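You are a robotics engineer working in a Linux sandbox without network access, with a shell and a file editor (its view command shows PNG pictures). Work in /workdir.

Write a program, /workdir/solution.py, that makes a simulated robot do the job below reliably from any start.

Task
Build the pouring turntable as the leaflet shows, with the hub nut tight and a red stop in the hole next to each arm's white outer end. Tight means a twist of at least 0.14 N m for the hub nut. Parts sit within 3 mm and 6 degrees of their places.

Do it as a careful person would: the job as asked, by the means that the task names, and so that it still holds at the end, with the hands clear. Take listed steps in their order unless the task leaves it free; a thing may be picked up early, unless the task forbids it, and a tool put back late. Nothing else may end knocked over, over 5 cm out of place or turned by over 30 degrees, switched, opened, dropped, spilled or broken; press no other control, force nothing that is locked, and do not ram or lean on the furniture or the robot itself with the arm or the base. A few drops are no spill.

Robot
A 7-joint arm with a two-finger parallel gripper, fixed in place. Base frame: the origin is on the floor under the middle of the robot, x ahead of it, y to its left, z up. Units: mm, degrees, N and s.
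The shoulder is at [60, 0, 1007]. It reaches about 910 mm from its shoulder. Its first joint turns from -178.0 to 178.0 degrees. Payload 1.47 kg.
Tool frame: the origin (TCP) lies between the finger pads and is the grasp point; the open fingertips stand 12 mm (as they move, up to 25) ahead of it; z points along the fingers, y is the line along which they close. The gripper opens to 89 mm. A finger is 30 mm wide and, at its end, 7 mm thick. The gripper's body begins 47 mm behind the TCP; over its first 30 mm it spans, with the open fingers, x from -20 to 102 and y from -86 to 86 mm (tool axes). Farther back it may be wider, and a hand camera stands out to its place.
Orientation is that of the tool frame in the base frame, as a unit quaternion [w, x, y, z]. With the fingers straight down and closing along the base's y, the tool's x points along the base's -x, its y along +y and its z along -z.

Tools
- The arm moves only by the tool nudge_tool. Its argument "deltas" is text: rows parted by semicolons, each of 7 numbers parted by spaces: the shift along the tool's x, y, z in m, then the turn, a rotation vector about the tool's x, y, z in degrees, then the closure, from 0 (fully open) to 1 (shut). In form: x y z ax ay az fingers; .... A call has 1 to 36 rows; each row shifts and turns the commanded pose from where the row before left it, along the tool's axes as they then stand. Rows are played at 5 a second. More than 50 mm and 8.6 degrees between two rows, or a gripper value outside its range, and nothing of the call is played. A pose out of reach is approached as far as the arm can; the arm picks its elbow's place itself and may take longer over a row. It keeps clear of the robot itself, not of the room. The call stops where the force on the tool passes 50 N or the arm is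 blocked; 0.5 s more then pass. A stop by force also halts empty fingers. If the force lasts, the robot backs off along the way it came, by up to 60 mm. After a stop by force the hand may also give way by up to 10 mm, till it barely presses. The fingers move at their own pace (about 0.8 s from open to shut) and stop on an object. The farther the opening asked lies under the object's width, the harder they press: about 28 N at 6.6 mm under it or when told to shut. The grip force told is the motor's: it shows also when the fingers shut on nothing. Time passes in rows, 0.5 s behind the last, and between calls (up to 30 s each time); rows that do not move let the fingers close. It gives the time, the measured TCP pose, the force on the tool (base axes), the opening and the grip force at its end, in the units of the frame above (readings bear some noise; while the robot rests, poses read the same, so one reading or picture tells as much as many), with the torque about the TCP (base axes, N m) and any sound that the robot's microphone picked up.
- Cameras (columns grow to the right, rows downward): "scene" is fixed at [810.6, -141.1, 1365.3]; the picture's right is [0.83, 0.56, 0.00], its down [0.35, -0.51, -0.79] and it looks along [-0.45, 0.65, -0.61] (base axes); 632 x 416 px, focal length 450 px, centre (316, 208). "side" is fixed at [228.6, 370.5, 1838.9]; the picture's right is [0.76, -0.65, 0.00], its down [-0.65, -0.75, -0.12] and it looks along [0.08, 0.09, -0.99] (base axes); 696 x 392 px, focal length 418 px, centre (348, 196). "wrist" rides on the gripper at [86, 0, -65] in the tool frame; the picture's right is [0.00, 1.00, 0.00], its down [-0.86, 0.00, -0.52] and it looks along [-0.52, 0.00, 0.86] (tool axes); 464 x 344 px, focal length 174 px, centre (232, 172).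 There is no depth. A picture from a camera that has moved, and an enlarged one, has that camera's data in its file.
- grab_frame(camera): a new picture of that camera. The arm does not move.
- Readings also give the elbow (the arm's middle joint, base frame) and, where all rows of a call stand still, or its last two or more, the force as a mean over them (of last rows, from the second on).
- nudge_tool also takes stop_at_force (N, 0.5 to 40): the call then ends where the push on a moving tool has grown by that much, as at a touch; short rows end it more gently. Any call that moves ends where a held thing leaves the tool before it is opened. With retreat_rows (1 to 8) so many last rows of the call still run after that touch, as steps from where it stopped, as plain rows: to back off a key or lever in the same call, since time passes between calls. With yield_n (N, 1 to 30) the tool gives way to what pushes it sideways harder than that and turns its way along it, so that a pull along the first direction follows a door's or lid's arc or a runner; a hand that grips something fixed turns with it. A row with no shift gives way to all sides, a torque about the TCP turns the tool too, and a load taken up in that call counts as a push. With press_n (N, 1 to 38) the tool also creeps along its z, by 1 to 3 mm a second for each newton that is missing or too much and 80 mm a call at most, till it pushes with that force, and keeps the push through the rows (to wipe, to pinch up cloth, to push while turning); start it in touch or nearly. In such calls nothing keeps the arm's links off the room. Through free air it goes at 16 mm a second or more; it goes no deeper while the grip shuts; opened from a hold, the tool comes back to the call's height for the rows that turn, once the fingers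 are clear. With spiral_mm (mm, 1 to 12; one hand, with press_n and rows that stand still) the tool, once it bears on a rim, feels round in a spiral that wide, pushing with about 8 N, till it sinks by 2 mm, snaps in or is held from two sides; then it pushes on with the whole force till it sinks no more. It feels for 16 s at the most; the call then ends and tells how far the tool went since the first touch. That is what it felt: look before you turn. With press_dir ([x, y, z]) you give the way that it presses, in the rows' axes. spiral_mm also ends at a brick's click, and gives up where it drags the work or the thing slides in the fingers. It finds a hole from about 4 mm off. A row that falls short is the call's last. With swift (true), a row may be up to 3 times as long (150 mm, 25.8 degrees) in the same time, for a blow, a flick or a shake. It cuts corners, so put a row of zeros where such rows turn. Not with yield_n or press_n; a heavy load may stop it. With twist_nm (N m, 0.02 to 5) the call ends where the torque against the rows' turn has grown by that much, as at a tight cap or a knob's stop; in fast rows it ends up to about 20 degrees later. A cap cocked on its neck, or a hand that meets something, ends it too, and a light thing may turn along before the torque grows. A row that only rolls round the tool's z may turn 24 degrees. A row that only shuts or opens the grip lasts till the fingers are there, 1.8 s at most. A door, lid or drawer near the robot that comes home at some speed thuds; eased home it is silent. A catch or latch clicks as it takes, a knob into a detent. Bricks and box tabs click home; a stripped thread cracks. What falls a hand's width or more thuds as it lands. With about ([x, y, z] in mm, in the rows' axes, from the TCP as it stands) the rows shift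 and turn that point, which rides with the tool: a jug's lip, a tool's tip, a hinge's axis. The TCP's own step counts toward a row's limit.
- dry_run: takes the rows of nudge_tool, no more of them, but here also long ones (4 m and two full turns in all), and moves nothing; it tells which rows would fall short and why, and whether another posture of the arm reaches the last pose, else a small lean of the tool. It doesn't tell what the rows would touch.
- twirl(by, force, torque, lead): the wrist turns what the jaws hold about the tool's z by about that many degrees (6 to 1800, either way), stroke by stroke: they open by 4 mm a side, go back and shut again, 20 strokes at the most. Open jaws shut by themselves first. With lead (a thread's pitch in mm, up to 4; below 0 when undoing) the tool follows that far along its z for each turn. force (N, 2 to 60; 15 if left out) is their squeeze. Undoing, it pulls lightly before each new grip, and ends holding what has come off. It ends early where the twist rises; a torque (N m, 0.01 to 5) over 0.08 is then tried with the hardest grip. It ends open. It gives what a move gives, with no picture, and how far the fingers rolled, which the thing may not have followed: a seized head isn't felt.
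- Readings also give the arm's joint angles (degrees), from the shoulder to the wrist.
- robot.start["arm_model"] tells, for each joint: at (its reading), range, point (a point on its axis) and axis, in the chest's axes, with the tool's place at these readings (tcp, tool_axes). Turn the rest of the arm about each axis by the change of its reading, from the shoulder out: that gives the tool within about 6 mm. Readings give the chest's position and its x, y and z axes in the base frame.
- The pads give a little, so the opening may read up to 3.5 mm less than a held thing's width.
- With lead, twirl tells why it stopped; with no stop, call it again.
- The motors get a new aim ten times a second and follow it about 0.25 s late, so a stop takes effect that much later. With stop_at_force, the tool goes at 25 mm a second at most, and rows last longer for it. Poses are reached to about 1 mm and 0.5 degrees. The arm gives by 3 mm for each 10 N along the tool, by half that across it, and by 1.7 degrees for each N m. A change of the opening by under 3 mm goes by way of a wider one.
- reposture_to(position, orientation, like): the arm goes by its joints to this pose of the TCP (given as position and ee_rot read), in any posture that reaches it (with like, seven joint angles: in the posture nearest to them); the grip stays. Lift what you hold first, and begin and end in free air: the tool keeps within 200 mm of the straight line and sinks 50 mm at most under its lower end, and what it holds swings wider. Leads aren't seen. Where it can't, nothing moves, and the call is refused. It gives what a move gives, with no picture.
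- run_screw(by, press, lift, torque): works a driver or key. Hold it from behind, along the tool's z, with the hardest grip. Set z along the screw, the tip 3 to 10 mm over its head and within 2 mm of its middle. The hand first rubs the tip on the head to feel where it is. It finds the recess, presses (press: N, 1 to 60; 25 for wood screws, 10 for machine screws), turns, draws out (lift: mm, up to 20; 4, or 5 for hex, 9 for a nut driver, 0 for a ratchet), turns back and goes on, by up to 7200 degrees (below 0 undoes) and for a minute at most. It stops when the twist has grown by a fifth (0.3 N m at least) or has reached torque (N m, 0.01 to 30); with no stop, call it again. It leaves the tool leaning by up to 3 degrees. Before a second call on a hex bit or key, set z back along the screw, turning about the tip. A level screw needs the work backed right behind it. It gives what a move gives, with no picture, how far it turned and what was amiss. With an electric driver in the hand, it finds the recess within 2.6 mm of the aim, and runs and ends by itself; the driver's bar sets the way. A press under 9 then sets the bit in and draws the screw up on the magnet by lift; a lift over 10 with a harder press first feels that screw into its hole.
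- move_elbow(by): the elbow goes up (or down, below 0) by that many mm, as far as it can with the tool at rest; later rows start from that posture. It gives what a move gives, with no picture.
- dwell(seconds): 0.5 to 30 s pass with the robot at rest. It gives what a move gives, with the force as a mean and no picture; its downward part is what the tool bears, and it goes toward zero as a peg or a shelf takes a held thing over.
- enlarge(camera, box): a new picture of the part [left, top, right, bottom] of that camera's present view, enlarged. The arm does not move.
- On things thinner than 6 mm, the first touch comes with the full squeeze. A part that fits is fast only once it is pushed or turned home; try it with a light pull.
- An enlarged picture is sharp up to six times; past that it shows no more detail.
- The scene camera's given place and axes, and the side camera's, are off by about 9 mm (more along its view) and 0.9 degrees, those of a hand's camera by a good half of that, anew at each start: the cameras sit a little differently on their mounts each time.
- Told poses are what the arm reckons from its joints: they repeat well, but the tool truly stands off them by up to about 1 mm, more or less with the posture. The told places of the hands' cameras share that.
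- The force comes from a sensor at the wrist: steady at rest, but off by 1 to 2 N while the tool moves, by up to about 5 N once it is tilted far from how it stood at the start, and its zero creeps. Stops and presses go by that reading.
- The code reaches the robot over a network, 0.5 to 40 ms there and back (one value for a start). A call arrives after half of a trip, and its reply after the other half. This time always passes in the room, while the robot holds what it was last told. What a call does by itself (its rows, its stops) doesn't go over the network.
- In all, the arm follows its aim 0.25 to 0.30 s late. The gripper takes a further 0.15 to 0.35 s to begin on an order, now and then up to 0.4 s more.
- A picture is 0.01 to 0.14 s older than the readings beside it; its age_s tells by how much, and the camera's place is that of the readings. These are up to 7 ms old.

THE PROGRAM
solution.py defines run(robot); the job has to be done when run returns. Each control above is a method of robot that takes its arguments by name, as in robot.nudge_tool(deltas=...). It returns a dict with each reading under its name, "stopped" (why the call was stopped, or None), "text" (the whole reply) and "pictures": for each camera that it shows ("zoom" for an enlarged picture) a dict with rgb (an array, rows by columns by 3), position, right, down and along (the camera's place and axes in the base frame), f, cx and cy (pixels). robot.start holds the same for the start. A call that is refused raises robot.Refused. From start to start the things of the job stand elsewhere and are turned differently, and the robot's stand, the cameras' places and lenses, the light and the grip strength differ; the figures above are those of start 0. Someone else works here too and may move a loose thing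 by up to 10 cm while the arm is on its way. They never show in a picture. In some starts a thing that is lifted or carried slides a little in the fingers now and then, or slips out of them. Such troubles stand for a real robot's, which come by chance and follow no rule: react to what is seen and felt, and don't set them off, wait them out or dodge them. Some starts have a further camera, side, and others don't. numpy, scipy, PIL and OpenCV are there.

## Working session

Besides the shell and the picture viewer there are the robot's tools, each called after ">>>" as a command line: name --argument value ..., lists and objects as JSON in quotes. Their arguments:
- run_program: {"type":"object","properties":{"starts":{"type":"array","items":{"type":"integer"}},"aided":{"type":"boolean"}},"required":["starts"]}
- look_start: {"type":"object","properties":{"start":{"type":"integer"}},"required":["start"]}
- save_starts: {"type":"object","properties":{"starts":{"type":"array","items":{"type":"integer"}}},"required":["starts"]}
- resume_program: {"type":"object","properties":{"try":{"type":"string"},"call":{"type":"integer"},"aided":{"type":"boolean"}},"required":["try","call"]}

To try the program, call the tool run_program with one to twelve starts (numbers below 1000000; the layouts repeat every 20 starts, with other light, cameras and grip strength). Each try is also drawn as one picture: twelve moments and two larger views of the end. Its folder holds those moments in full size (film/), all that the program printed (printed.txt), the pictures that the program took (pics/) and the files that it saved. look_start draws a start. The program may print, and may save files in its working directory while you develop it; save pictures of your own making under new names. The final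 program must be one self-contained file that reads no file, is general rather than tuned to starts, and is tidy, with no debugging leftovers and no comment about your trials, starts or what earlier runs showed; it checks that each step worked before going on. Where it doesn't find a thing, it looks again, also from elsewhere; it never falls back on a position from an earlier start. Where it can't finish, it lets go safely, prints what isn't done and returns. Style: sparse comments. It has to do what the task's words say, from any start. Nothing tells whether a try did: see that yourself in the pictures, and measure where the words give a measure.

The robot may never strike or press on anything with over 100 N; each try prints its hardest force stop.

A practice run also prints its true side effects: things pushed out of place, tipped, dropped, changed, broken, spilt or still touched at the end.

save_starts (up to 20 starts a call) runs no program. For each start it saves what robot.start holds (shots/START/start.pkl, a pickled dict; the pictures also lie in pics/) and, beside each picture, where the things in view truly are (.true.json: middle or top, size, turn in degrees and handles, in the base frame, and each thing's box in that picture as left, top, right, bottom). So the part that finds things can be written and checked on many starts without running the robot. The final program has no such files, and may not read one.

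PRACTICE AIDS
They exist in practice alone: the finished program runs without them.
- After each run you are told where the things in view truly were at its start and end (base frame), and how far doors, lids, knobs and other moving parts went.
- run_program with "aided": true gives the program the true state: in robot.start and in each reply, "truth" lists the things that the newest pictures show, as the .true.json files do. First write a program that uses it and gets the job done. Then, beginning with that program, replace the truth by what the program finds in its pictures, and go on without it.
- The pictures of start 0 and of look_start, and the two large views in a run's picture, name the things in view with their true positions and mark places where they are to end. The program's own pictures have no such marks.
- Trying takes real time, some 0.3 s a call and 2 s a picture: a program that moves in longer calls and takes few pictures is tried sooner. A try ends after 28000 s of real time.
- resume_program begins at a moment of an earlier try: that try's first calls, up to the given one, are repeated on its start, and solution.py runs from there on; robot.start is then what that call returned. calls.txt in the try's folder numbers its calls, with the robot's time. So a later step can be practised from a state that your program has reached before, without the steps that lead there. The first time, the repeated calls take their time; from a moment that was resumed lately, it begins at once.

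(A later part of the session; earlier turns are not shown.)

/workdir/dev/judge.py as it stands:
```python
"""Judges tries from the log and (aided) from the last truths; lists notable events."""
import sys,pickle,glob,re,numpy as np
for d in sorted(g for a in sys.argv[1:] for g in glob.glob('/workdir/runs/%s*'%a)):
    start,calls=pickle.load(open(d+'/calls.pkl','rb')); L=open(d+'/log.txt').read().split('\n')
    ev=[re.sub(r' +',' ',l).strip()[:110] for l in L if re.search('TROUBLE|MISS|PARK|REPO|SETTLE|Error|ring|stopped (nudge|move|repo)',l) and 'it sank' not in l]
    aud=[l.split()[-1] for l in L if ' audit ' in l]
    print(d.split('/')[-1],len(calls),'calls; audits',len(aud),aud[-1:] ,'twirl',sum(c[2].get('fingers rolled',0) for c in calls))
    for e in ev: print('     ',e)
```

>>> run_program --starts '[0,9,18,14,15,17,19,5]' --aided true

```text
start 0: the program ran to its end; ended at 734 s after 396 calls; force stops 0; side effects: none; picture: runs/015_start0/film.png
truly, at the start (base frame, mm): ball cage middle [662.0, 341.0, 749.0], turned 61.0 degrees; steel ball middle [580.0, 197.0, 750.0], turned -174.0 degrees; steel ball middle [493.0, 412.0, 750.0], turned 31.0 degrees; steel ball middle [499.0, 282.0, 750.0], turned 57.0 degrees; steel ball middle [411.0, 280.0, 750.0], turned 170.0 degrees; steel ball middle [554.0, 513.0, 750.0], turned -17.0 degrees; steel ball middle [365.0, 342.0, 750.0], turned 60.0 degrees; turntable platter middle [233.0, 778.0, 756.0], turned -45.0 degrees; turntable arm middle [-34.0, 724.0, 748.0], turned 145.0 degrees; canvas stop middle [179.0, 465.0, 747.0], turned -103.0 degrees; turntable arm middle [94.0, 677.0, 748.0], turned 45.0 degrees; canvas stop middle [262.0, 511.0, 758.0], turned 12.0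 degrees; turntable arm middle [113.0, 602.0, 748.0], turned -127.0 degrees; canvas stop middle [281.0, 443.0, 760.0], turned -45.0 degrees; turntable arm middle [176.0, 595.0, 748.0], turned 45.0 degrees; canvas stop middle [357.0, 434.0, 749.0], turned 135.0 degrees
truly, at the end (base frame, mm): ball cage middle [389.0, 558.0, 769.0], turned 85.0 degrees; steel ball middle [332.0, 597.0, 770.0], turned -134.0 degrees; steel ball middle [395.0, 626.0, 770.0], turned 51.0 degrees; steel ball middle [451.0, 587.0, 770.0], turned 76.0 degrees; steel ball middle [327.0, 530.0, 770.0], turned -160.0 degrees; steel ball middle [445.0, 519.0, 770.0], turned -38.0 degrees; steel ball middle [383.0, 490.0, 770.0], turned 70.0 degrees; turntable platter middle [389.0, 557.0, 795.0], turned -90.0 degrees; turntable arm middle [389.0, 475.0, 795.0], turned -90.0 degrees; canvas stop middle [512.0, 559.0, 807.0], turned -63.0 degrees; turntable arm middle [388.0, 641.0, 795.0], turned 90.0 degrees; canvas stop middle [387.0, 681.0, 807.0], turned -47.0 degrees; turntable arm middle [306.0, 557.0, 795.0], turned -179.0 degrees; canvas stop middle [265.0, 556.0, 807.0], turned -38.0 degrees; turntable arm middle [472.0, 558.0, 795.0], turned 0.0 degrees; canvas stop middle [389.0, 435.0, 807.0], turned -61.0 degrees

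start 9: the program ran to its end; ended at 716 s after 380 calls; force stops 0; side effects: none; picture: runs/015_start9/film.png
truly, at the start (base frame, mm): ball cage middle [605.0, 272.0, 749.0], turned -45.0 degrees; steel ball middle [533.0, 93.0, 750.0], turned -21.0 degrees; steel ball middle [281.0, 235.0, 739.0], turned -14.0 degrees; steel ball middle [441.0, 267.0, 750.0], turned 108.0 degrees; steel ball middle [559.0, 156.0, 750.0], turned 6.0 degrees; steel ball middle [389.0, 132.0, 739.0], turned -15.0 degrees; steel ball middle [560.0, 431.0, 750.0], turned 166.0 degrees; turntable platter middle [233.0, 636.0, 756.0], turned -45.0 degrees; turntable arm middle [20.0, 604.0, 748.0], turned 77.0 degrees; canvas stop middle [278.0, 515.0, 758.0], turned 142.0 degrees; turntable arm middle [94.0, 535.0, 748.0], turned 45.0 degrees; canvas stop middle [247.0, 385.0, 758.0], turned 28.0 degrees; turntable arm middle [110.0, 470.0, 748.0], turned -129.0 degrees; canvas stop middle [297.0, 336.0, 749.0], turned -97.0 degrees; turntable arm middle [176.0, 453.0, 748.0], turned 45.0 degrees; canvas stop middle [337.0, 293.0, 758.0], turned 120.0 degrees
truly, at the end (base frame, mm): steel ball middle [341.0, 369.0, 770.0], turned 19.0 degrees; steel ball middle [438.0, 467.0, 770.0], turned -3.0 degrees; steel ball middle [408.0, 351.0, 770.0], turned 118.0 degrees; steel ball middle [323.0, 434.0, 770.0], turned 46.0 degrees; steel ball middle [456.0, 401.0, 770.0], turned -8.0 degrees; turntable platter middle [389.0, 418.0, 795.0], turned -89.0 degrees; turntable arm middle [390.0, 335.0, 795.0], turned -90.0 degrees; canvas stop middle [387.0, 541.0, 807.0], turned 142.0 degrees; turntable arm middle [472.0, 419.0, 795.0], turned 0.0 degrees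; canvas stop middle [266.0, 415.0, 807.0], turned -4.0 degrees; turntable arm middle [306.0, 416.0, 795.0], turned -178.0 degrees; canvas stop middle [389.0, 295.0, 807.0], turned 64.0 degrees; turntable arm middle [388.0, 501.0, 795.0], turned 91.0 degrees; canvas stop middle [512.0, 419.0, 807.0], turned 116.0 degrees; hub nut middle [389.0, 417.0, 820.0], turned -96.0 degrees; turntable base middle [389.0, 417.0, 781.0], turned -45.0 degrees

start 18: the program ran to its end; ended at 732 s after 399 calls; force stops 0; side effects: none; picture: runs/015_start18/film.png
truly, at the start (base frame, mm): ball cage middle [584.0, 327.0, 749.0], turned -87.0 degrees; steel ball middle [363.0, 186.0, 750.0], turned -36.0 degrees; steel ball middle [363.0, 250.0, 750.0], turned -12.0 degrees; steel ball middle [411.0, 199.0, 750.0], turned 41.0 degrees; steel ball middle [310.0, 326.0, 750.0], turned 93.0 degrees; steel ball middle [399.0, 101.0, 739.0], turned 110.0 degrees; steel ball middle [568.0, 113.0, 750.0], turned 28.0 degrees; turntable platter middle [266.0, 665.0, 756.0], turned 44.0 degrees; turntable arm middle [30.0, 722.0, 748.0], turned 79.0 degrees; canvas stop middle [186.0, 439.0, 758.0], turned -156.0 degrees; turntable arm middle [59.0, 571.0, 748.0], turned 45.0 degrees; canvas stop middle [194.0, 332.0, 747.0], turned -107.0 degrees; turntable arm middle [100.0, 530.0, 748.0], turned 45.0 degrees; canvas stop middle [286.0, 366.0, 749.0], turned 136.0 degrees; turntable arm middle [141.0, 489.0, 748.0], turned 45.0 degrees; canvas stop middle [284.0, 298.0, 760.0], turned -45.0 degrees
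truly, at the end (base frame, mm): ball cage middle [354.0, 453.0, 769.0], turned -64.0 degrees; steel ball middle [286.0, 457.0, 770.0], turned -5.0 degrees; steel ball middle [392.0, 509.0, 770.0], turned 9.0 degrees; steel ball middle [422.0, 448.0, 770.0], turned 73.0 degrees; steel ball middle [316.0, 396.0, 770.0], turned 95.0 degrees; steel ball middle [384.0, 391.0, 770.0], turned 142.0 degrees; steel ball middle [324.0, 513.0, 770.0], turned 79.0 degrees; turntable platter middle [354.0, 452.0, 795.0], turned 1.0 degrees; turntable arm middle [437.0, 453.0, 795.0], turned 1.0 degrees; canvas stop middle [356.0, 328.0, 807.0], turned -139.0 degrees; turntable arm middle [355.0, 369.0, 795.0], turned -89.0 degrees; canvas stop middle [353.0, 576.0, 807.0], turned -59.0 degrees; turntable arm middle [271.0, 451.0, 795.0], turned -180.0 degrees; canvas stop middle [231.0, 451.0, 807.0], turned 106.0 degrees; turntable arm middle [353.0, 536.0, 795.0], turned 91.0 degrees; canvas stop middle [477.0, 454.0, 807.0], turned -5.0 degrees

start 14: the program ran to its end; ended at 739 s after 404 calls; force stops 0; side effects: none; picture: runs/015_start14/film.png
truly, at the start (base frame, mm): ball cage middle [748.0, 378.0, 749.0], turned 130.0 degrees; steel ball middle [341.0, 640.0, 750.0], turned 155.0 degrees; steel ball middle [633.0, 474.0, 750.0], turned 67.0 degrees; steel ball middle [626.0, 165.0, 750.0], turned 121.0 degrees; steel ball middle [529.0, 222.0, 750.0], turned 118.0 degrees; steel ball middle [671.0, 287.0, 750.0], turned 43.0 degrees; steel ball middle [653.0, 228.0, 750.0], turned 72.0 degrees; turntable platter middle [304.0, 778.0, 756.0], turned -45.0 degrees; turntable arm middle [67.0, 726.0, 748.0], turned -37.0 degrees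; canvas stop middle [314.0, 535.0, 758.0], turned 109.0 degrees; turntable arm middle [165.0, 677.0, 748.0], turned 45.0 degrees; canvas stop middle [312.0, 482.0, 760.0], turned -45.0 degrees; turntable arm middle [206.0, 636.0, 748.0], turned 45.0 degrees; canvas stop middle [298.0, 417.0, 747.0], turned 174.0 degrees; turntable arm middle [247.0, 595.0, 748.0], turned 45.0 degrees; canvas stop middle [386.0, 447.0, 758.0], turned -91.0 degrees
truly, at the end (base frame, mm): ball cage middle [459.0, 559.0, 769.0], turned 176.0 degrees; steel ball middle [430.0, 620.0, 770.0], turned 146.0 degrees; steel ball middle [391.0, 563.0, 770.0], turned 89.0 degrees; steel ball middle [488.0, 498.0, 770.0], turned 152.0 degrees; steel ball middle [528.0, 554.0, 770.0], turned 158.0 degrees; steel ball middle [422.0, 503.0, 770.0], turned 73.0 degrees; steel ball middle [497.0, 615.0, 770.0], turned 106.0 degrees; turntable platter middle [459.0, 559.0, 795.0], turned 0.0 degrees; turntable arm middle [459.0, 476.0, 795.0], turned -89.0 degrees; canvas stop middle [582.0, 560.0, 807.0], turned 140.0 degrees; turntable arm middle [459.0, 641.0, 795.0], turned 90.0 degrees; canvas stop middle [460.0, 436.0, 807.0], turned -59.0 degrees; turntable arm middle [376.0, 559.0, 795.0], turned -180.0 degrees; canvas stop middle [335.0, 559.0, 807.0], turned -167.0 degrees; turntable arm middle [542.0, 559.0, 795.0], turned 0.0 degrees; canvas stop middle [459.0, 682.0, 807.0], turned -33.0 degrees

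start 15: the program ran to its end; ended at 784 s after 448 calls; force stops 0; side effects: none; picture: runs/015_start15/film.png
truly, at the start (base frame, mm): ball cage middle [712.0, 313.0, 749.0], turned 119.0 degrees; steel ball middle [558.0, 93.0, 739.0], turned 141.0 degrees; steel ball middle [634.0, 225.0, 750.0], turned -142.0 degrees; steel ball middle [639.0, 485.0, 750.0], turned -64.0 degrees; steel ball middle [530.0, 359.0, 750.0], turned 109.0 degrees; steel ball middle [547.0, 167.0, 750.0], turned -168.0 degrees; steel ball middle [499.0, 158.0, 739.0], turned -4.0 degrees; turntable platter middle [254.0, 757.0, 756.0], turned -41.0 degrees; turntable arm middle [55.0, 716.0, 747.0], turned -51.0 degrees; canvas stop middle [237.0, 419.0, 747.0], turned -160.0 degrees; turntable arm middle [119.0, 599.0, 748.0], turned 27.0 degrees; canvas stop middle [318.0, 465.0, 758.0], turned 77.0 degrees; turntable arm middle [206.0, 565.0, 748.0], turned 45.0 degrees; canvas stop middle [372.0, 397.0, 758.0], turned -94.0 degrees; turntable arm middle [210.0, 506.0, 748.0], turned 45.0 degrees; canvas stop middle [364.0, 346.0, 754.0], turned -1.0 degrees
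truly, at the end (base frame, mm): ball cage middle [460.0, 489.0, 769.0], turned 69.0 degrees; steel ball middle [436.0, 426.0, 770.0], turned 145.0 degrees; steel ball middle [503.0, 436.0, 770.0], turned -128.0 degrees; steel ball middle [527.0, 500.0, 770.0], turned -30.0 degrees; steel ball middle [483.0, 552.0, 770.0], turned 123.0 degrees; steel ball middle [393.0, 477.0, 770.0], turned -124.0 degrees; steel ball middle [416.0, 541.0, 770.0], turned 14.0 degrees; turntable platter middle [460.0, 488.0, 795.0], turned 0.0 degrees; turntable arm middle [377.0, 489.0, 795.0], turned -180.0 degrees; canvas stop middle [460.0, 612.0, 807.0], turned -87.0 degrees; turntable arm middle [460.0, 572.0, 795.0], turned 90.0 degrees; canvas stop middle [337.0, 489.0, 807.0], turned 110.0 degrees; turntable arm middle [459.0, 405.0, 795.0], turned -91.0 degrees; canvas stop middle [583.0, 488.0, 807.0], turned -3.0 degrees; turntable arm middle [543.0, 488.0, 795.0], turned 0.0 degrees; canvas stop middle [458.0, 365.0, 807.0], turned 75.0 degrees

start 17: the program ran to its end; ended at 792 s after 472 calls; force stops 0; side effects: none; picture: runs/015_start17/film.png
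truly, at the start (base frame, mm): ball cage middle [691.0, 312.0, 749.0], turned -80.0 degrees; steel ball middle [510.0, 141.0, 750.0], turned -2.0 degrees; steel ball middle [479.0, 104.0, 739.0], turned -98.0 degrees; steel ball middle [547.0, 521.0, 750.0], turned 75.0 degrees; steel ball middle [453.0, 217.0, 750.0], turned 85.0 degrees; steel ball middle [612.0, 153.0, 750.0], turned -62.0 degrees; steel ball middle [497.0, 394.0, 750.0], turned -122.0 degrees; turntable platter middle [200.0, 747.0, 756.0], turned -44.0 degrees; turntable arm middle [53.0, 647.0, 748.0], turned 45.0 degrees; canvas stop middle [191.0, 475.0, 758.0], turned -118.0 degrees; turntable arm middle [94.0, 606.0, 748.0], turned 45.0 degrees; canvas stop middle [264.0, 444.0, 758.0], turned 28.0 degrees; turntable arm middle [135.0, 565.0, 748.0], turned 45.0 degrees; canvas stop middle [324.0, 377.0, 758.0], turned 126.0 degrees; turntable arm middle [176.0, 524.0, 748.0], turned 45.0 degrees; canvas stop middle [315.0, 265.0, 747.0], turned 150.0 degrees
truly, at the end (base frame, mm): ball cage middle [389.0, 486.0, 769.0], turned -55.0 degrees; steel ball middle [428.0, 431.0, 770.0], turned 28.0 degrees; steel ball middle [360.0, 424.0, 770.0], turned -87.0 degrees; steel ball middle [418.0, 547.0, 770.0], turned -55.0 degrees; steel ball middle [350.0, 542.0, 770.0], turned 124.0 degrees; steel ball middle [321.0, 480.0, 770.0], turned -12.0 degrees; steel ball middle [457.0, 492.0, 770.0], turned -112.0 degrees; turntable platter middle [389.0, 487.0, 795.0], turned 0.0 degrees; turntable arm middle [389.0, 570.0, 795.0], turned 90.0 degrees; canvas stop middle [389.0, 609.0, 807.0], turned 105.0 degrees; turntable arm middle [389.0, 404.0, 795.0], turned -90.0 degrees; canvas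 stop middle [389.0, 364.0, 807.0], turned 24.0 degrees; turntable arm middle [472.0, 487.0, 795.0], turned 1.0 degrees; canvas stop middle [512.0, 488.0, 807.0], turned 123.0 degrees; turntable arm middle [306.0, 487.0, 795.0], turned -180.0 degrees; canvas stop middle [265.0, 487.0, 807.0], turned -144.0 degrees

start 19: the program ran to its end; ended at 458 s after 355 calls; force stops 0; side effects: none; picture: runs/015_start19/film.png
truly, at the start (base frame, mm): ball cage middle [660.0, 308.0, 749.0], turned -31.0 degrees; steel ball middle [518.0, 204.0, 750.0], turned -58.0 degrees; steel ball middle [559.0, 144.0, 750.0], turned -127.0 degrees; steel ball middle [451.0, 379.0, 750.0], turned 70.0 degrees; steel ball middle [462.0, 82.0, 750.0], turned -41.0 degrees; steel ball middle [368.0, 153.0, 739.0], turned -43.0 degrees; steel ball middle [366.0, 224.0, 750.0], turned -166.0 degrees; turntable platter middle [202.0, 707.0, 756.0], turned 39.0 degrees; turntable arm middle [-52.0, 655.0, 748.0], turned 49.0 degrees; canvas stop middle [231.0, 517.0, 758.0], turned -107.0 degrees; turntable arm middle [8.0, 548.0, 748.0], turned -178.0 degrees; canvas stop middle [223.0, 404.0, 758.0], turned 0.0 degrees; turntable arm middle [100.0, 530.0, 748.0], turned 45.0 degrees; canvas stop middle [184.0, 321.0, 747.0], turned -46.0 degrees; turntable arm middle [141.0, 489.0, 748.0], turned 45.0 degrees; canvas stop middle [255.0, 288.0, 758.0], turned -37.0 degrees
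truly, at the end (base frame, mm): steel ball middle [419.0, 435.0, 770.0], turned -28.0 degrees; steel ball middle [288.0, 471.0, 770.0], turned -78.0 degrees; steel ball middle [371.0, 387.0, 770.0], turned 140.0 degrees; steel ball middle [402.0, 500.0, 770.0], turned -2.0 degrees; steel ball middle [337.0, 518.0, 770.0], turned -24.0 degrees; steel ball middle [306.0, 404.0, 770.0], turned -147.0 degrees; turntable platter middle [354.0, 453.0, 795.0], turned 0.0 degrees; turntable arm middle [-52.0, 655.0, 748.0], turned 49.0 degrees; canvas stop middle [231.0, 517.0, 758.0], turned -107.0 degrees; turntable arm middle [8.0, 548.0, 748.0], turned -178.0 degrees; canvas stop middle [223.0, 404.0, 758.0], turned 0.0 degrees; turntable arm middle [100.0, 530.0, 748.0], turned 45.0 degrees; canvas stop middle [184.0, 321.0, 747.0], turned -46.0 degrees; turntable arm middle [141.0, 489.0, 748.0], turned 45.0 degrees; canvas stop middle [255.0, 288.0, 758.0], turned -37.0 degrees; hub nut middle [435.0, 360.0, 749.0], turned -13.0 degrees
Not done: there is no progress. Still to be fitted: hub nut, arm, arm, arm, arm, stop, stop, stop, stop.

start 5: the program ran to its end; ended at 866 s after 605 calls; force stops 0; side effects: sp arm0 on the floor; picture: runs/015_start5/film.png
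truly, at the start (base frame, mm): ball cage middle [644.0, 373.0, 749.0], turned 34.0 degrees; steel ball middle [568.0, 268.0, 750.0], turned 85.0 degrees; steel ball middle [298.0, 383.0, 750.0], turned -131.0 degrees; steel ball middle [532.0, 554.0, 750.0], turned -45.0 degrees; steel ball middle [380.0, 269.0, 739.0], turned 84.0 degrees; steel ball middle [237.0, 547.0, 750.0], turned -132.0 degrees; steel ball middle [563.0, 391.0, 750.0], turned -124.0 degrees; turntable platter middle [213.0, 819.0, 756.0], turned -36.0 degrees; turntable arm middle [-21.0, 740.0, 748.0], turned 33.0 degrees; canvas stop middle [213.0, 617.0, 758.0], turned -43.0 degrees; turntable arm middle [59.0, 712.0, 748.0], turned 45.0 degrees; canvas stop middle [170.0, 511.0, 758.0], turned 163.0 degrees; turntable arm middle [82.0, 652.0, 748.0], turned -154.0 degrees; canvas stop middle [254.0, 509.0, 758.0], turned -114.0 degrees; turntable arm middle [141.0, 630.0, 748.0], turned 45.0 degrees; canvas stop middle [243.0, 412.0, 747.0], turned -17.0 degrees
truly, at the end (base frame, mm): ball cage middle [353.0, 594.0, 769.0], turned 84.0 degrees; steel ball middle [346.0, 526.0, 770.0], turned 124.0 degrees; steel ball middle [360.0, 662.0, 770.0], turned -124.0 degrees; steel ball middle [408.0, 554.0, 770.0], turned -75.0 degrees; steel ball middle [298.0, 634.0, 770.0], turned 102.0 degrees; steel ball middle [416.0, 622.0, 770.0], turned -104.0 degrees; steel ball middle [292.0, 566.0, 770.0], turned -93.0 degrees; turntable platter middle [354.0, 594.0, 795.0], turned -1.0 degrees; turntable arm middle [-121.0, 624.0, 7.0], turned -133.0 degrees; canvas stop middle [213.0, 617.0, 758.0], turned -43.0 degrees; turntable arm middle [436.0, 592.0, 795.0], turned 0.0 degrees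; canvas stop middle [170.0, 511.0, 758.0], turned 163.0 degrees; turntable arm middle [271.0, 595.0, 795.0], turned 179.0 degrees; canvas stop middle [254.0, 509.0, 758.0], turned -114.0 degrees; turntable arm middle [356.0, 676.0, 795.0], turned 88.0 degrees; canvas stop middle [243.0, 412.0, 747.0], turned -17.0 degrees
Not done: there is no progress. Still to be fitted: arm, stop, stop, stop, stop.
```

```bash
cd /workdir/dev; cp S.py S015.py; cat > j.sh <<'E'
#!/bin/sh
python3 judge.py "$@" | grep -v " ring " | awk '{k=$0; sub(/^ *[0-9]+ [0-9]+ /,"",k); if(k==p){n++} else {if(n)print "        x"n+1; n=0; print}; p=k}' | cut -c1-120
E
chmod +x j.sh; sed -i 's/TROUBLE|MISS|PARK/TROUBLE|MISS|TURNED|UNDO|DROP|PARK/; s/|stopped (nudge|move|repo)/|stopped (move|repo)/' judge.py; ./j.sh 015
```

```text
015_start0 396 calls; audits 4 ['xxxxxxxxxxxxxxxxxx'] twirl 2153.0
      367 679 PARK [576.9 221.2 772.9] 0.00 90.00
015_start14 404 calls; audits 7 ['xxxxxxxxxxxxxxxxxx'] twirl 2155.0
015_start15 448 calls; audits 5 ['xxxxxxxxxxxxxxxxxx'] twirl 2181.0
      33 39 TROUBLE a move was cut short: stopped in row 1: the held thing left the tool; the commanded pose is now 
      205 266 MISS
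      255 499 TROUBLE a move was cut short: stopped in row 1: the held thing left the tool; the commanded pose is no
015_start17 472 calls; audits 4 ['xxxxxxxxxxxxxxxxxx'] twirl 2114.0
      56 70 TROUBLE the fingers met something by the ball
        x3
015_start18 399 calls; audits 6 ['xxxxxxxxxxxxxxxxxx'] twirl 2163.0
      180 248 PARK [491.5 315.6 771.8] 0.00 90.00
015_start19 355 calls; audits 2 ['xxxxxxxxx.........'] twirl 0
      144 188 TROUBLE the ball has moved
      148 193 TROUBLE the ball is no longer there
      199 282 TROUBLE a move was cut short: stopped in row 9: the held thing left the tool; the commanded pose is no
      221 315 TROUBLE the hub nut has moved
      227 321 TROUBLE the hub nut is no longer there
      232 328 TROUBLE there is no grasp on the hub nut
      240 339 TROUBLE the hub nut has moved
      298 398 TROUBLE there is no grasp on the hub nut
        x2
015_start5 605 calls; audits 4 ['xxxxxxxxxxxxx.....'] twirl 2142.0
      279 557 TROUBLE a move was cut short: stopped in row 7: the held thing left the tool; the commanded pose is no
      349 633 TROUBLE no loose arm was found
        x6
015_start9 380 calls; audits 4 ['xxxxxxxxxxxxxxxxxx'] twirl 2193.0
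      166 226 PARK [519.5 274.2 773.5] 0.00 90.00
```

```bash
cd /workdir/dev; ls; wc -l p*.py spy.py; cat p0_head.py p1_arm.py
```

```text
S.py
S013.py
S014.py
S015.py
Snew.py
cal.pkl
cal0.py
cl.py
e1.py
e2.py
e3.py
e4.py
ed.py
ev.py
geo.py
geo2.py
hook.py
hook2.py
j.sh
judge.py
lg.sh
lib0.py
mk.sh
off.py
p0_head.py
p1_arm.py
p2_view.py
p3_fit.py
p4_parts.py
p5_scene.py
p6_job.py
prep.py
replay.py
scans
show.py
spy.py
t.py
t10.py
t11.py
t12.py
t13.py
t2.py
t3.py
t4.py
t5.py
t6.py
t7.py
t8.py
t9.py
tl.py
tr.py
trk.py
vis0.py
  102 p0_head.py
  166 p1_arm.py
  109 p2_view.py
  177 p3_fit.py
  312 p4_parts.py
  265 p5_scene.py
  457 p6_job.py
   11 prep.py
   65 spy.py
 1664 total
"""Builds the pouring turntable, guided by the wrist camera. Units: mm, degrees, N."""
from contextlib import suppress
from functools import cached_property
from itertools import product

import cv2
import numpy as np
from scipy.ndimage import gaussian_filter1d
from scipy.spatial import cKDTree
from scipy.spatial.transform import Rotation

X, Y, Z = np.eye(3)


class Trouble(Exception):
    """A step did not work out."""


def norm(v):
    return np.linalg.norm(v, axis=-1)


def unit(v):
    return v / np.maximum(norm(v), 1e-9)[..., None]


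def dot(a, b):
    return (a * b).sum(-1)


def rot(degrees):
    return cv2.Rodrigues(np.radians(np.asarray(degrees, float)))[0]


def rotvec(R):
    return Rotation.from_matrix(R).as_rotvec(degrees=True)


def heading(v):
    return np.degrees(np.arctan2(v[..., 1], v[..., 0]))


def level(yaw):
    return rot(yaw * Z)[:, 0]


def wrap(angle, period=360):
    return (angle + period / 2) % period - period / 2


def between(a, b):
    return np.degrees(np.arctan2(norm(np.cross(a, b)), dot(a, b)))


def swing(a, b):
    """The shortest turn that takes direction a to b."""
    axis = np.cross(a, b)
    if norm(axis) < 1e-9:
        axis = np.cross(a, X if abs(a[0]) < 0.9 else Y)
    return rot(unit(axis) * between(a, b))


class Pose:
    """A place and an orientation, or an array of them."""

    def __init__(self, p, R=np.eye(3)):
        self.p, self.R = np.array(p, float), R

    @staticmethod
    def stack(poses):
        return Pose([pose.p for pose in poses], np.array([pose.R for pose in poses]))

    def __getitem__(self, index):
        return Pose(self.p[index], self.R[index])

    def __matmul__(self, other):
        return Pose(self.p + dot(self.R, other.p[..., None, :]), self.R @ other.R)

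    def __call__(self, points):
        return points @ self.R.swapaxes(-1, -2) + (self.p if self.p.ndim == 1 else self.p[..., None, :])

    def __add__(self, shift):
        return Pose(self.p + shift, self.R)

    @property
    def inv(self):
        back = self.R.swapaxes(-1, -2)
        return Pose(-dot(back, self.p[..., None, :]), back)

    @property
    def axis(self):
        return self.R[..., 2]


def turned_about(point, R):
    return Pose(point - R @ point, R)


def alike(a, b, distance, angle):
    return norm(a.p - b.p) < distance and norm(rotvec(a.R.T @ b.R)) < angle


# ---------------------------------------------------------------- the arm

SHOULDER = np.array([60.0, 0.0, 1007.0])
UPPER_ARM, FOREARM, FOREARM_BEND, WRIST_SIDE, WRIST_BACK = 297.7, 351.2, 12.75, 76.0, 247.0
STRETCH = 641.0
MAX_OPENING = 89.0
SHORT = "out of reach"
CAMERA = Pose([86.3, 0.0, -64.8], np.array([[0, -0.856, -0.517], [1, 0, 0], [0, -0.517, 0.856]]))


def bearing(p):
    return heading(p - SHOULDER)


def tool_turn(yaw, tilt=0.0):
    """Fingers down with the camera towards yaw, then tilted to point that way."""
    return rot(yaw * Z) @ rot(-tilt * Y) @ np.diag([1.0, -1.0, -1.0])


def fingertip(opening):
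    return np.sqrt(55 ** 2 - (opening / 2 - 9) ** 2) - 30.0


def hand_boxes(opening):
    """The hand as boxes (low corner, high corner) in the tool frame, with y mirrored."""
    w, tip = opening / 2, fingertip(opening)
    return np.array([
        [[-15.5, w, tip - 11], [15.5, w + 7, tip]],
        [[-15.5, w, tip - 38], [15.5, w + 13, tip - 11]],
        [[-19, max(0, w - 10), -47], [19, w + 18, tip - 38]],
        [[-8, w, -47], [8, w + 32, tip - 44]],
        [[-8, w, -80], [8, w + 52, tip - 58]],
        [[-30, 0, -100], [30, 54, -47]],
        [[-58, 0, -125], [-30, 20, -82]],
        [[73, 0, -104], [113, 22, -67]],
        [[-40, 0, -290], [75, 54, -100]]])


def posture(tool):
    """Shoulder-to-wrist distance and the last three joint angles, with the elbow up."""
    z, back = tool.axis, tool.p - WRIST_BACK * tool.axis - SHOULDER
    fore = unit(back)
    for _ in range(5):
        side = unit(fore - dot(fore, z)[..., None] * z)
        wrist = back - WRIST_SIDE * side
        reach, out = norm(wrist), unit(wrist * [1, 1, 0])
        bend = np.arccos(np.clip((FOREARM ** 2 + reach ** 2 - UPPER_ARM ** 2) / (2 * FOREARM * reach), -1, 1))
        pitch = (np.arcsin(wrist[..., 2] / reach) - bend - np.radians(FOREARM_BEND))[..., None]
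        fore = np.cos(pitch) * out + np.sin(pitch) * Z
    under = np.sin(pitch) * out - np.cos(pitch) * Z
    roll = np.degrees(np.arctan2(dot(z, np.cross(fore, under)), dot(z, under)))
    return reach, roll, between(fore, z), -heading((side[..., None] * tool.R).sum(-2))


def strain(tool):
    """0 for an easy pose, 1 and more for one that the arm should not be asked for."""
    reach, roll, bend, twist = posture(tool)
    return np.max([0 * reach, (reach - STRETCH + 20) / 20, (abs(roll) - 60) / 45, (30 - bend) / 15,
                   (bend - 120) / 35, (abs(twist) - 120) / 50], 0)


def pulled_in(tool):
    for _ in range(4):
        excess = posture(tool)[0] - STRETCH
        if excess > 0:
            tool = tool + -(excess + 0.5) * level(bearing(tool.p))
    return tool


def line(start, goal, step=45.0):
    turn = rotvec(start.R.T @ goal.R)
    n = int(max(norm(goal.p - start.p) / step, norm(turn) / 8)) + 1
    return [Pose(start.p + (goal.p - start.p) * t, start.R @ rot(turn * t)) for t in np.arange(1, n + 1) / n]


class Arm:
    """Moves the tool; every move is reckoned from the measured pose."""

    def __init__(self, robot):
        self.robot, self.closure = robot, 0.0
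        self.read(robot.start)

    def read(self, reply):
        w, x, y, z = reply["ee_rot"]
        self.tool = Pose(reply["position"], Rotation.from_quat([x, y, z, w]).as_matrix())
        self.force = np.array(reply["contact_force"], float)
        self.opening, self.joints = reply["opening"], reply["joint angles"]
        return reply

    def play(self, poses, rest=0, **options):
        """Plays one row for each pose and tells why that was cut short, if it was."""
        poses = [self.tool, *poses]
        poses += poses[-1:] * rest
        steps = [a.inv @ b for a, b in zip(poses, poses[1:])]
        rows = [" ".join("%.6f" % v for v in (*step.p / 1000, *rotvec(step.R), self.closure)) for step in steps]
        for k in range(0, len(rows), 36):
            reply = self.read(self.robot.nudge_tool(deltas=";".join(rows[k:k + 36]), **options))
            if reply["stopped"] or SHORT in reply["text"]:
                return reply["stopped"] or SHORT
        return None

    def move(self, goal, step=45.0, rest=1, **options):
        return self.play(line(self.tool, goal, step), rest, **options)

    def sweep(self, start, goal):
        """Rows from start to goal that turn the hand the way its last joint allows."""
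        def parts(pose):
            yaw = heading((swing(pose.axis, -Z) @ pose.R)[:, 0])
            return rotvec(tool_turn(yaw).T @ pose.R), wrap(yaw - bearing(pose.p))

        (lean0, yaw0), (lean1, yaw1) = parts(start), parts(goal)
        yaw0 = wrap(yaw0 + self.joints[6]) - self.joints[6]
        twist = posture(goal)[3]
        yaw1 = wrap(yaw1 + twist) - twist
        for n in range(1, 80):
            poses = [start]
            for t in np.arange(1, n) / n:
                p = start.p + (goal.p - start.p) * t
                yaw = bearing(p) + yaw0 + (yaw1 - yaw0) * t
                poses.append(pulled_in(Pose(p, tool_turn(yaw) @ rot(lean0 + (lean1 - lean0) * t))))
            poses.append(goal)
            steps = [a.inv @ b for a, b in zip(poses, poses[1:])]
            if abs(yaw1 - yaw0) < 20 * n and all(norm(s.p) < 49 and norm(rotvec(s.R)) < 8.5 for s in steps):
                return poses[1:]
        raise Trouble("no way to a pose")

    def keep_posture(self, height):
        """Brings the elbow back up; if it drifts aside, the first joint runs into its end."""
        if abs(self.joints[2]) > 15:
            self.read(self.robot.move_elbow(by=200))
            note("elbow", np.array(self.joints))
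        if abs(self.joints[2]) > 100:
            self.move(pulled_in(self.tool + max(0, height + 90 - self.tool.p[2]) * Z))
            x, y, z, w = Rotation.from_matrix(self.tool.R).as_quat()
            like = [bearing(self.tool.p), 20, 0, 80, 0, 70, posture(self.tool)[3]]
            self.read(self.robot.reposture_to(position=self.tool.p.tolist(), orientation=[w, x, y, z],
                                              like=[float(angle) for angle in like]))
            note("REPOSTURE", np.array(self.joints))

    def travel(self, goal, height):
        """Up to height, across, and down to goal."""
        def raised(pose):
            return pulled_in(pose + max(0, height - pose.p[2]) * Z)

        for _ in range(3):
            self.keep_posture(height)
            up, over = raised(self.tool), raised(goal)
            poses = line(self.tool, up) if norm(up.p - self.tool.p) > 0.01 else []
            poses += self.sweep(up, over)
            if norm(goal.p - over.p) > 0.01:
                poses += line(over, goal)
            stopped = self.play(poses, rest=2)
            if not stopped and not alike(self.tool, goal, 2.5, 1.2):
                stopped = self.move(goal, rest=2)
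            if stopped != SHORT:
                break
        return stopped

    def set_opening(self, opening):
        self.closure = float(np.clip(1 - opening / MAX_OPENING, 0, 1))

    def grip(self, opening):
        self.set_opening(opening)
        self.play([], rest=2)
```

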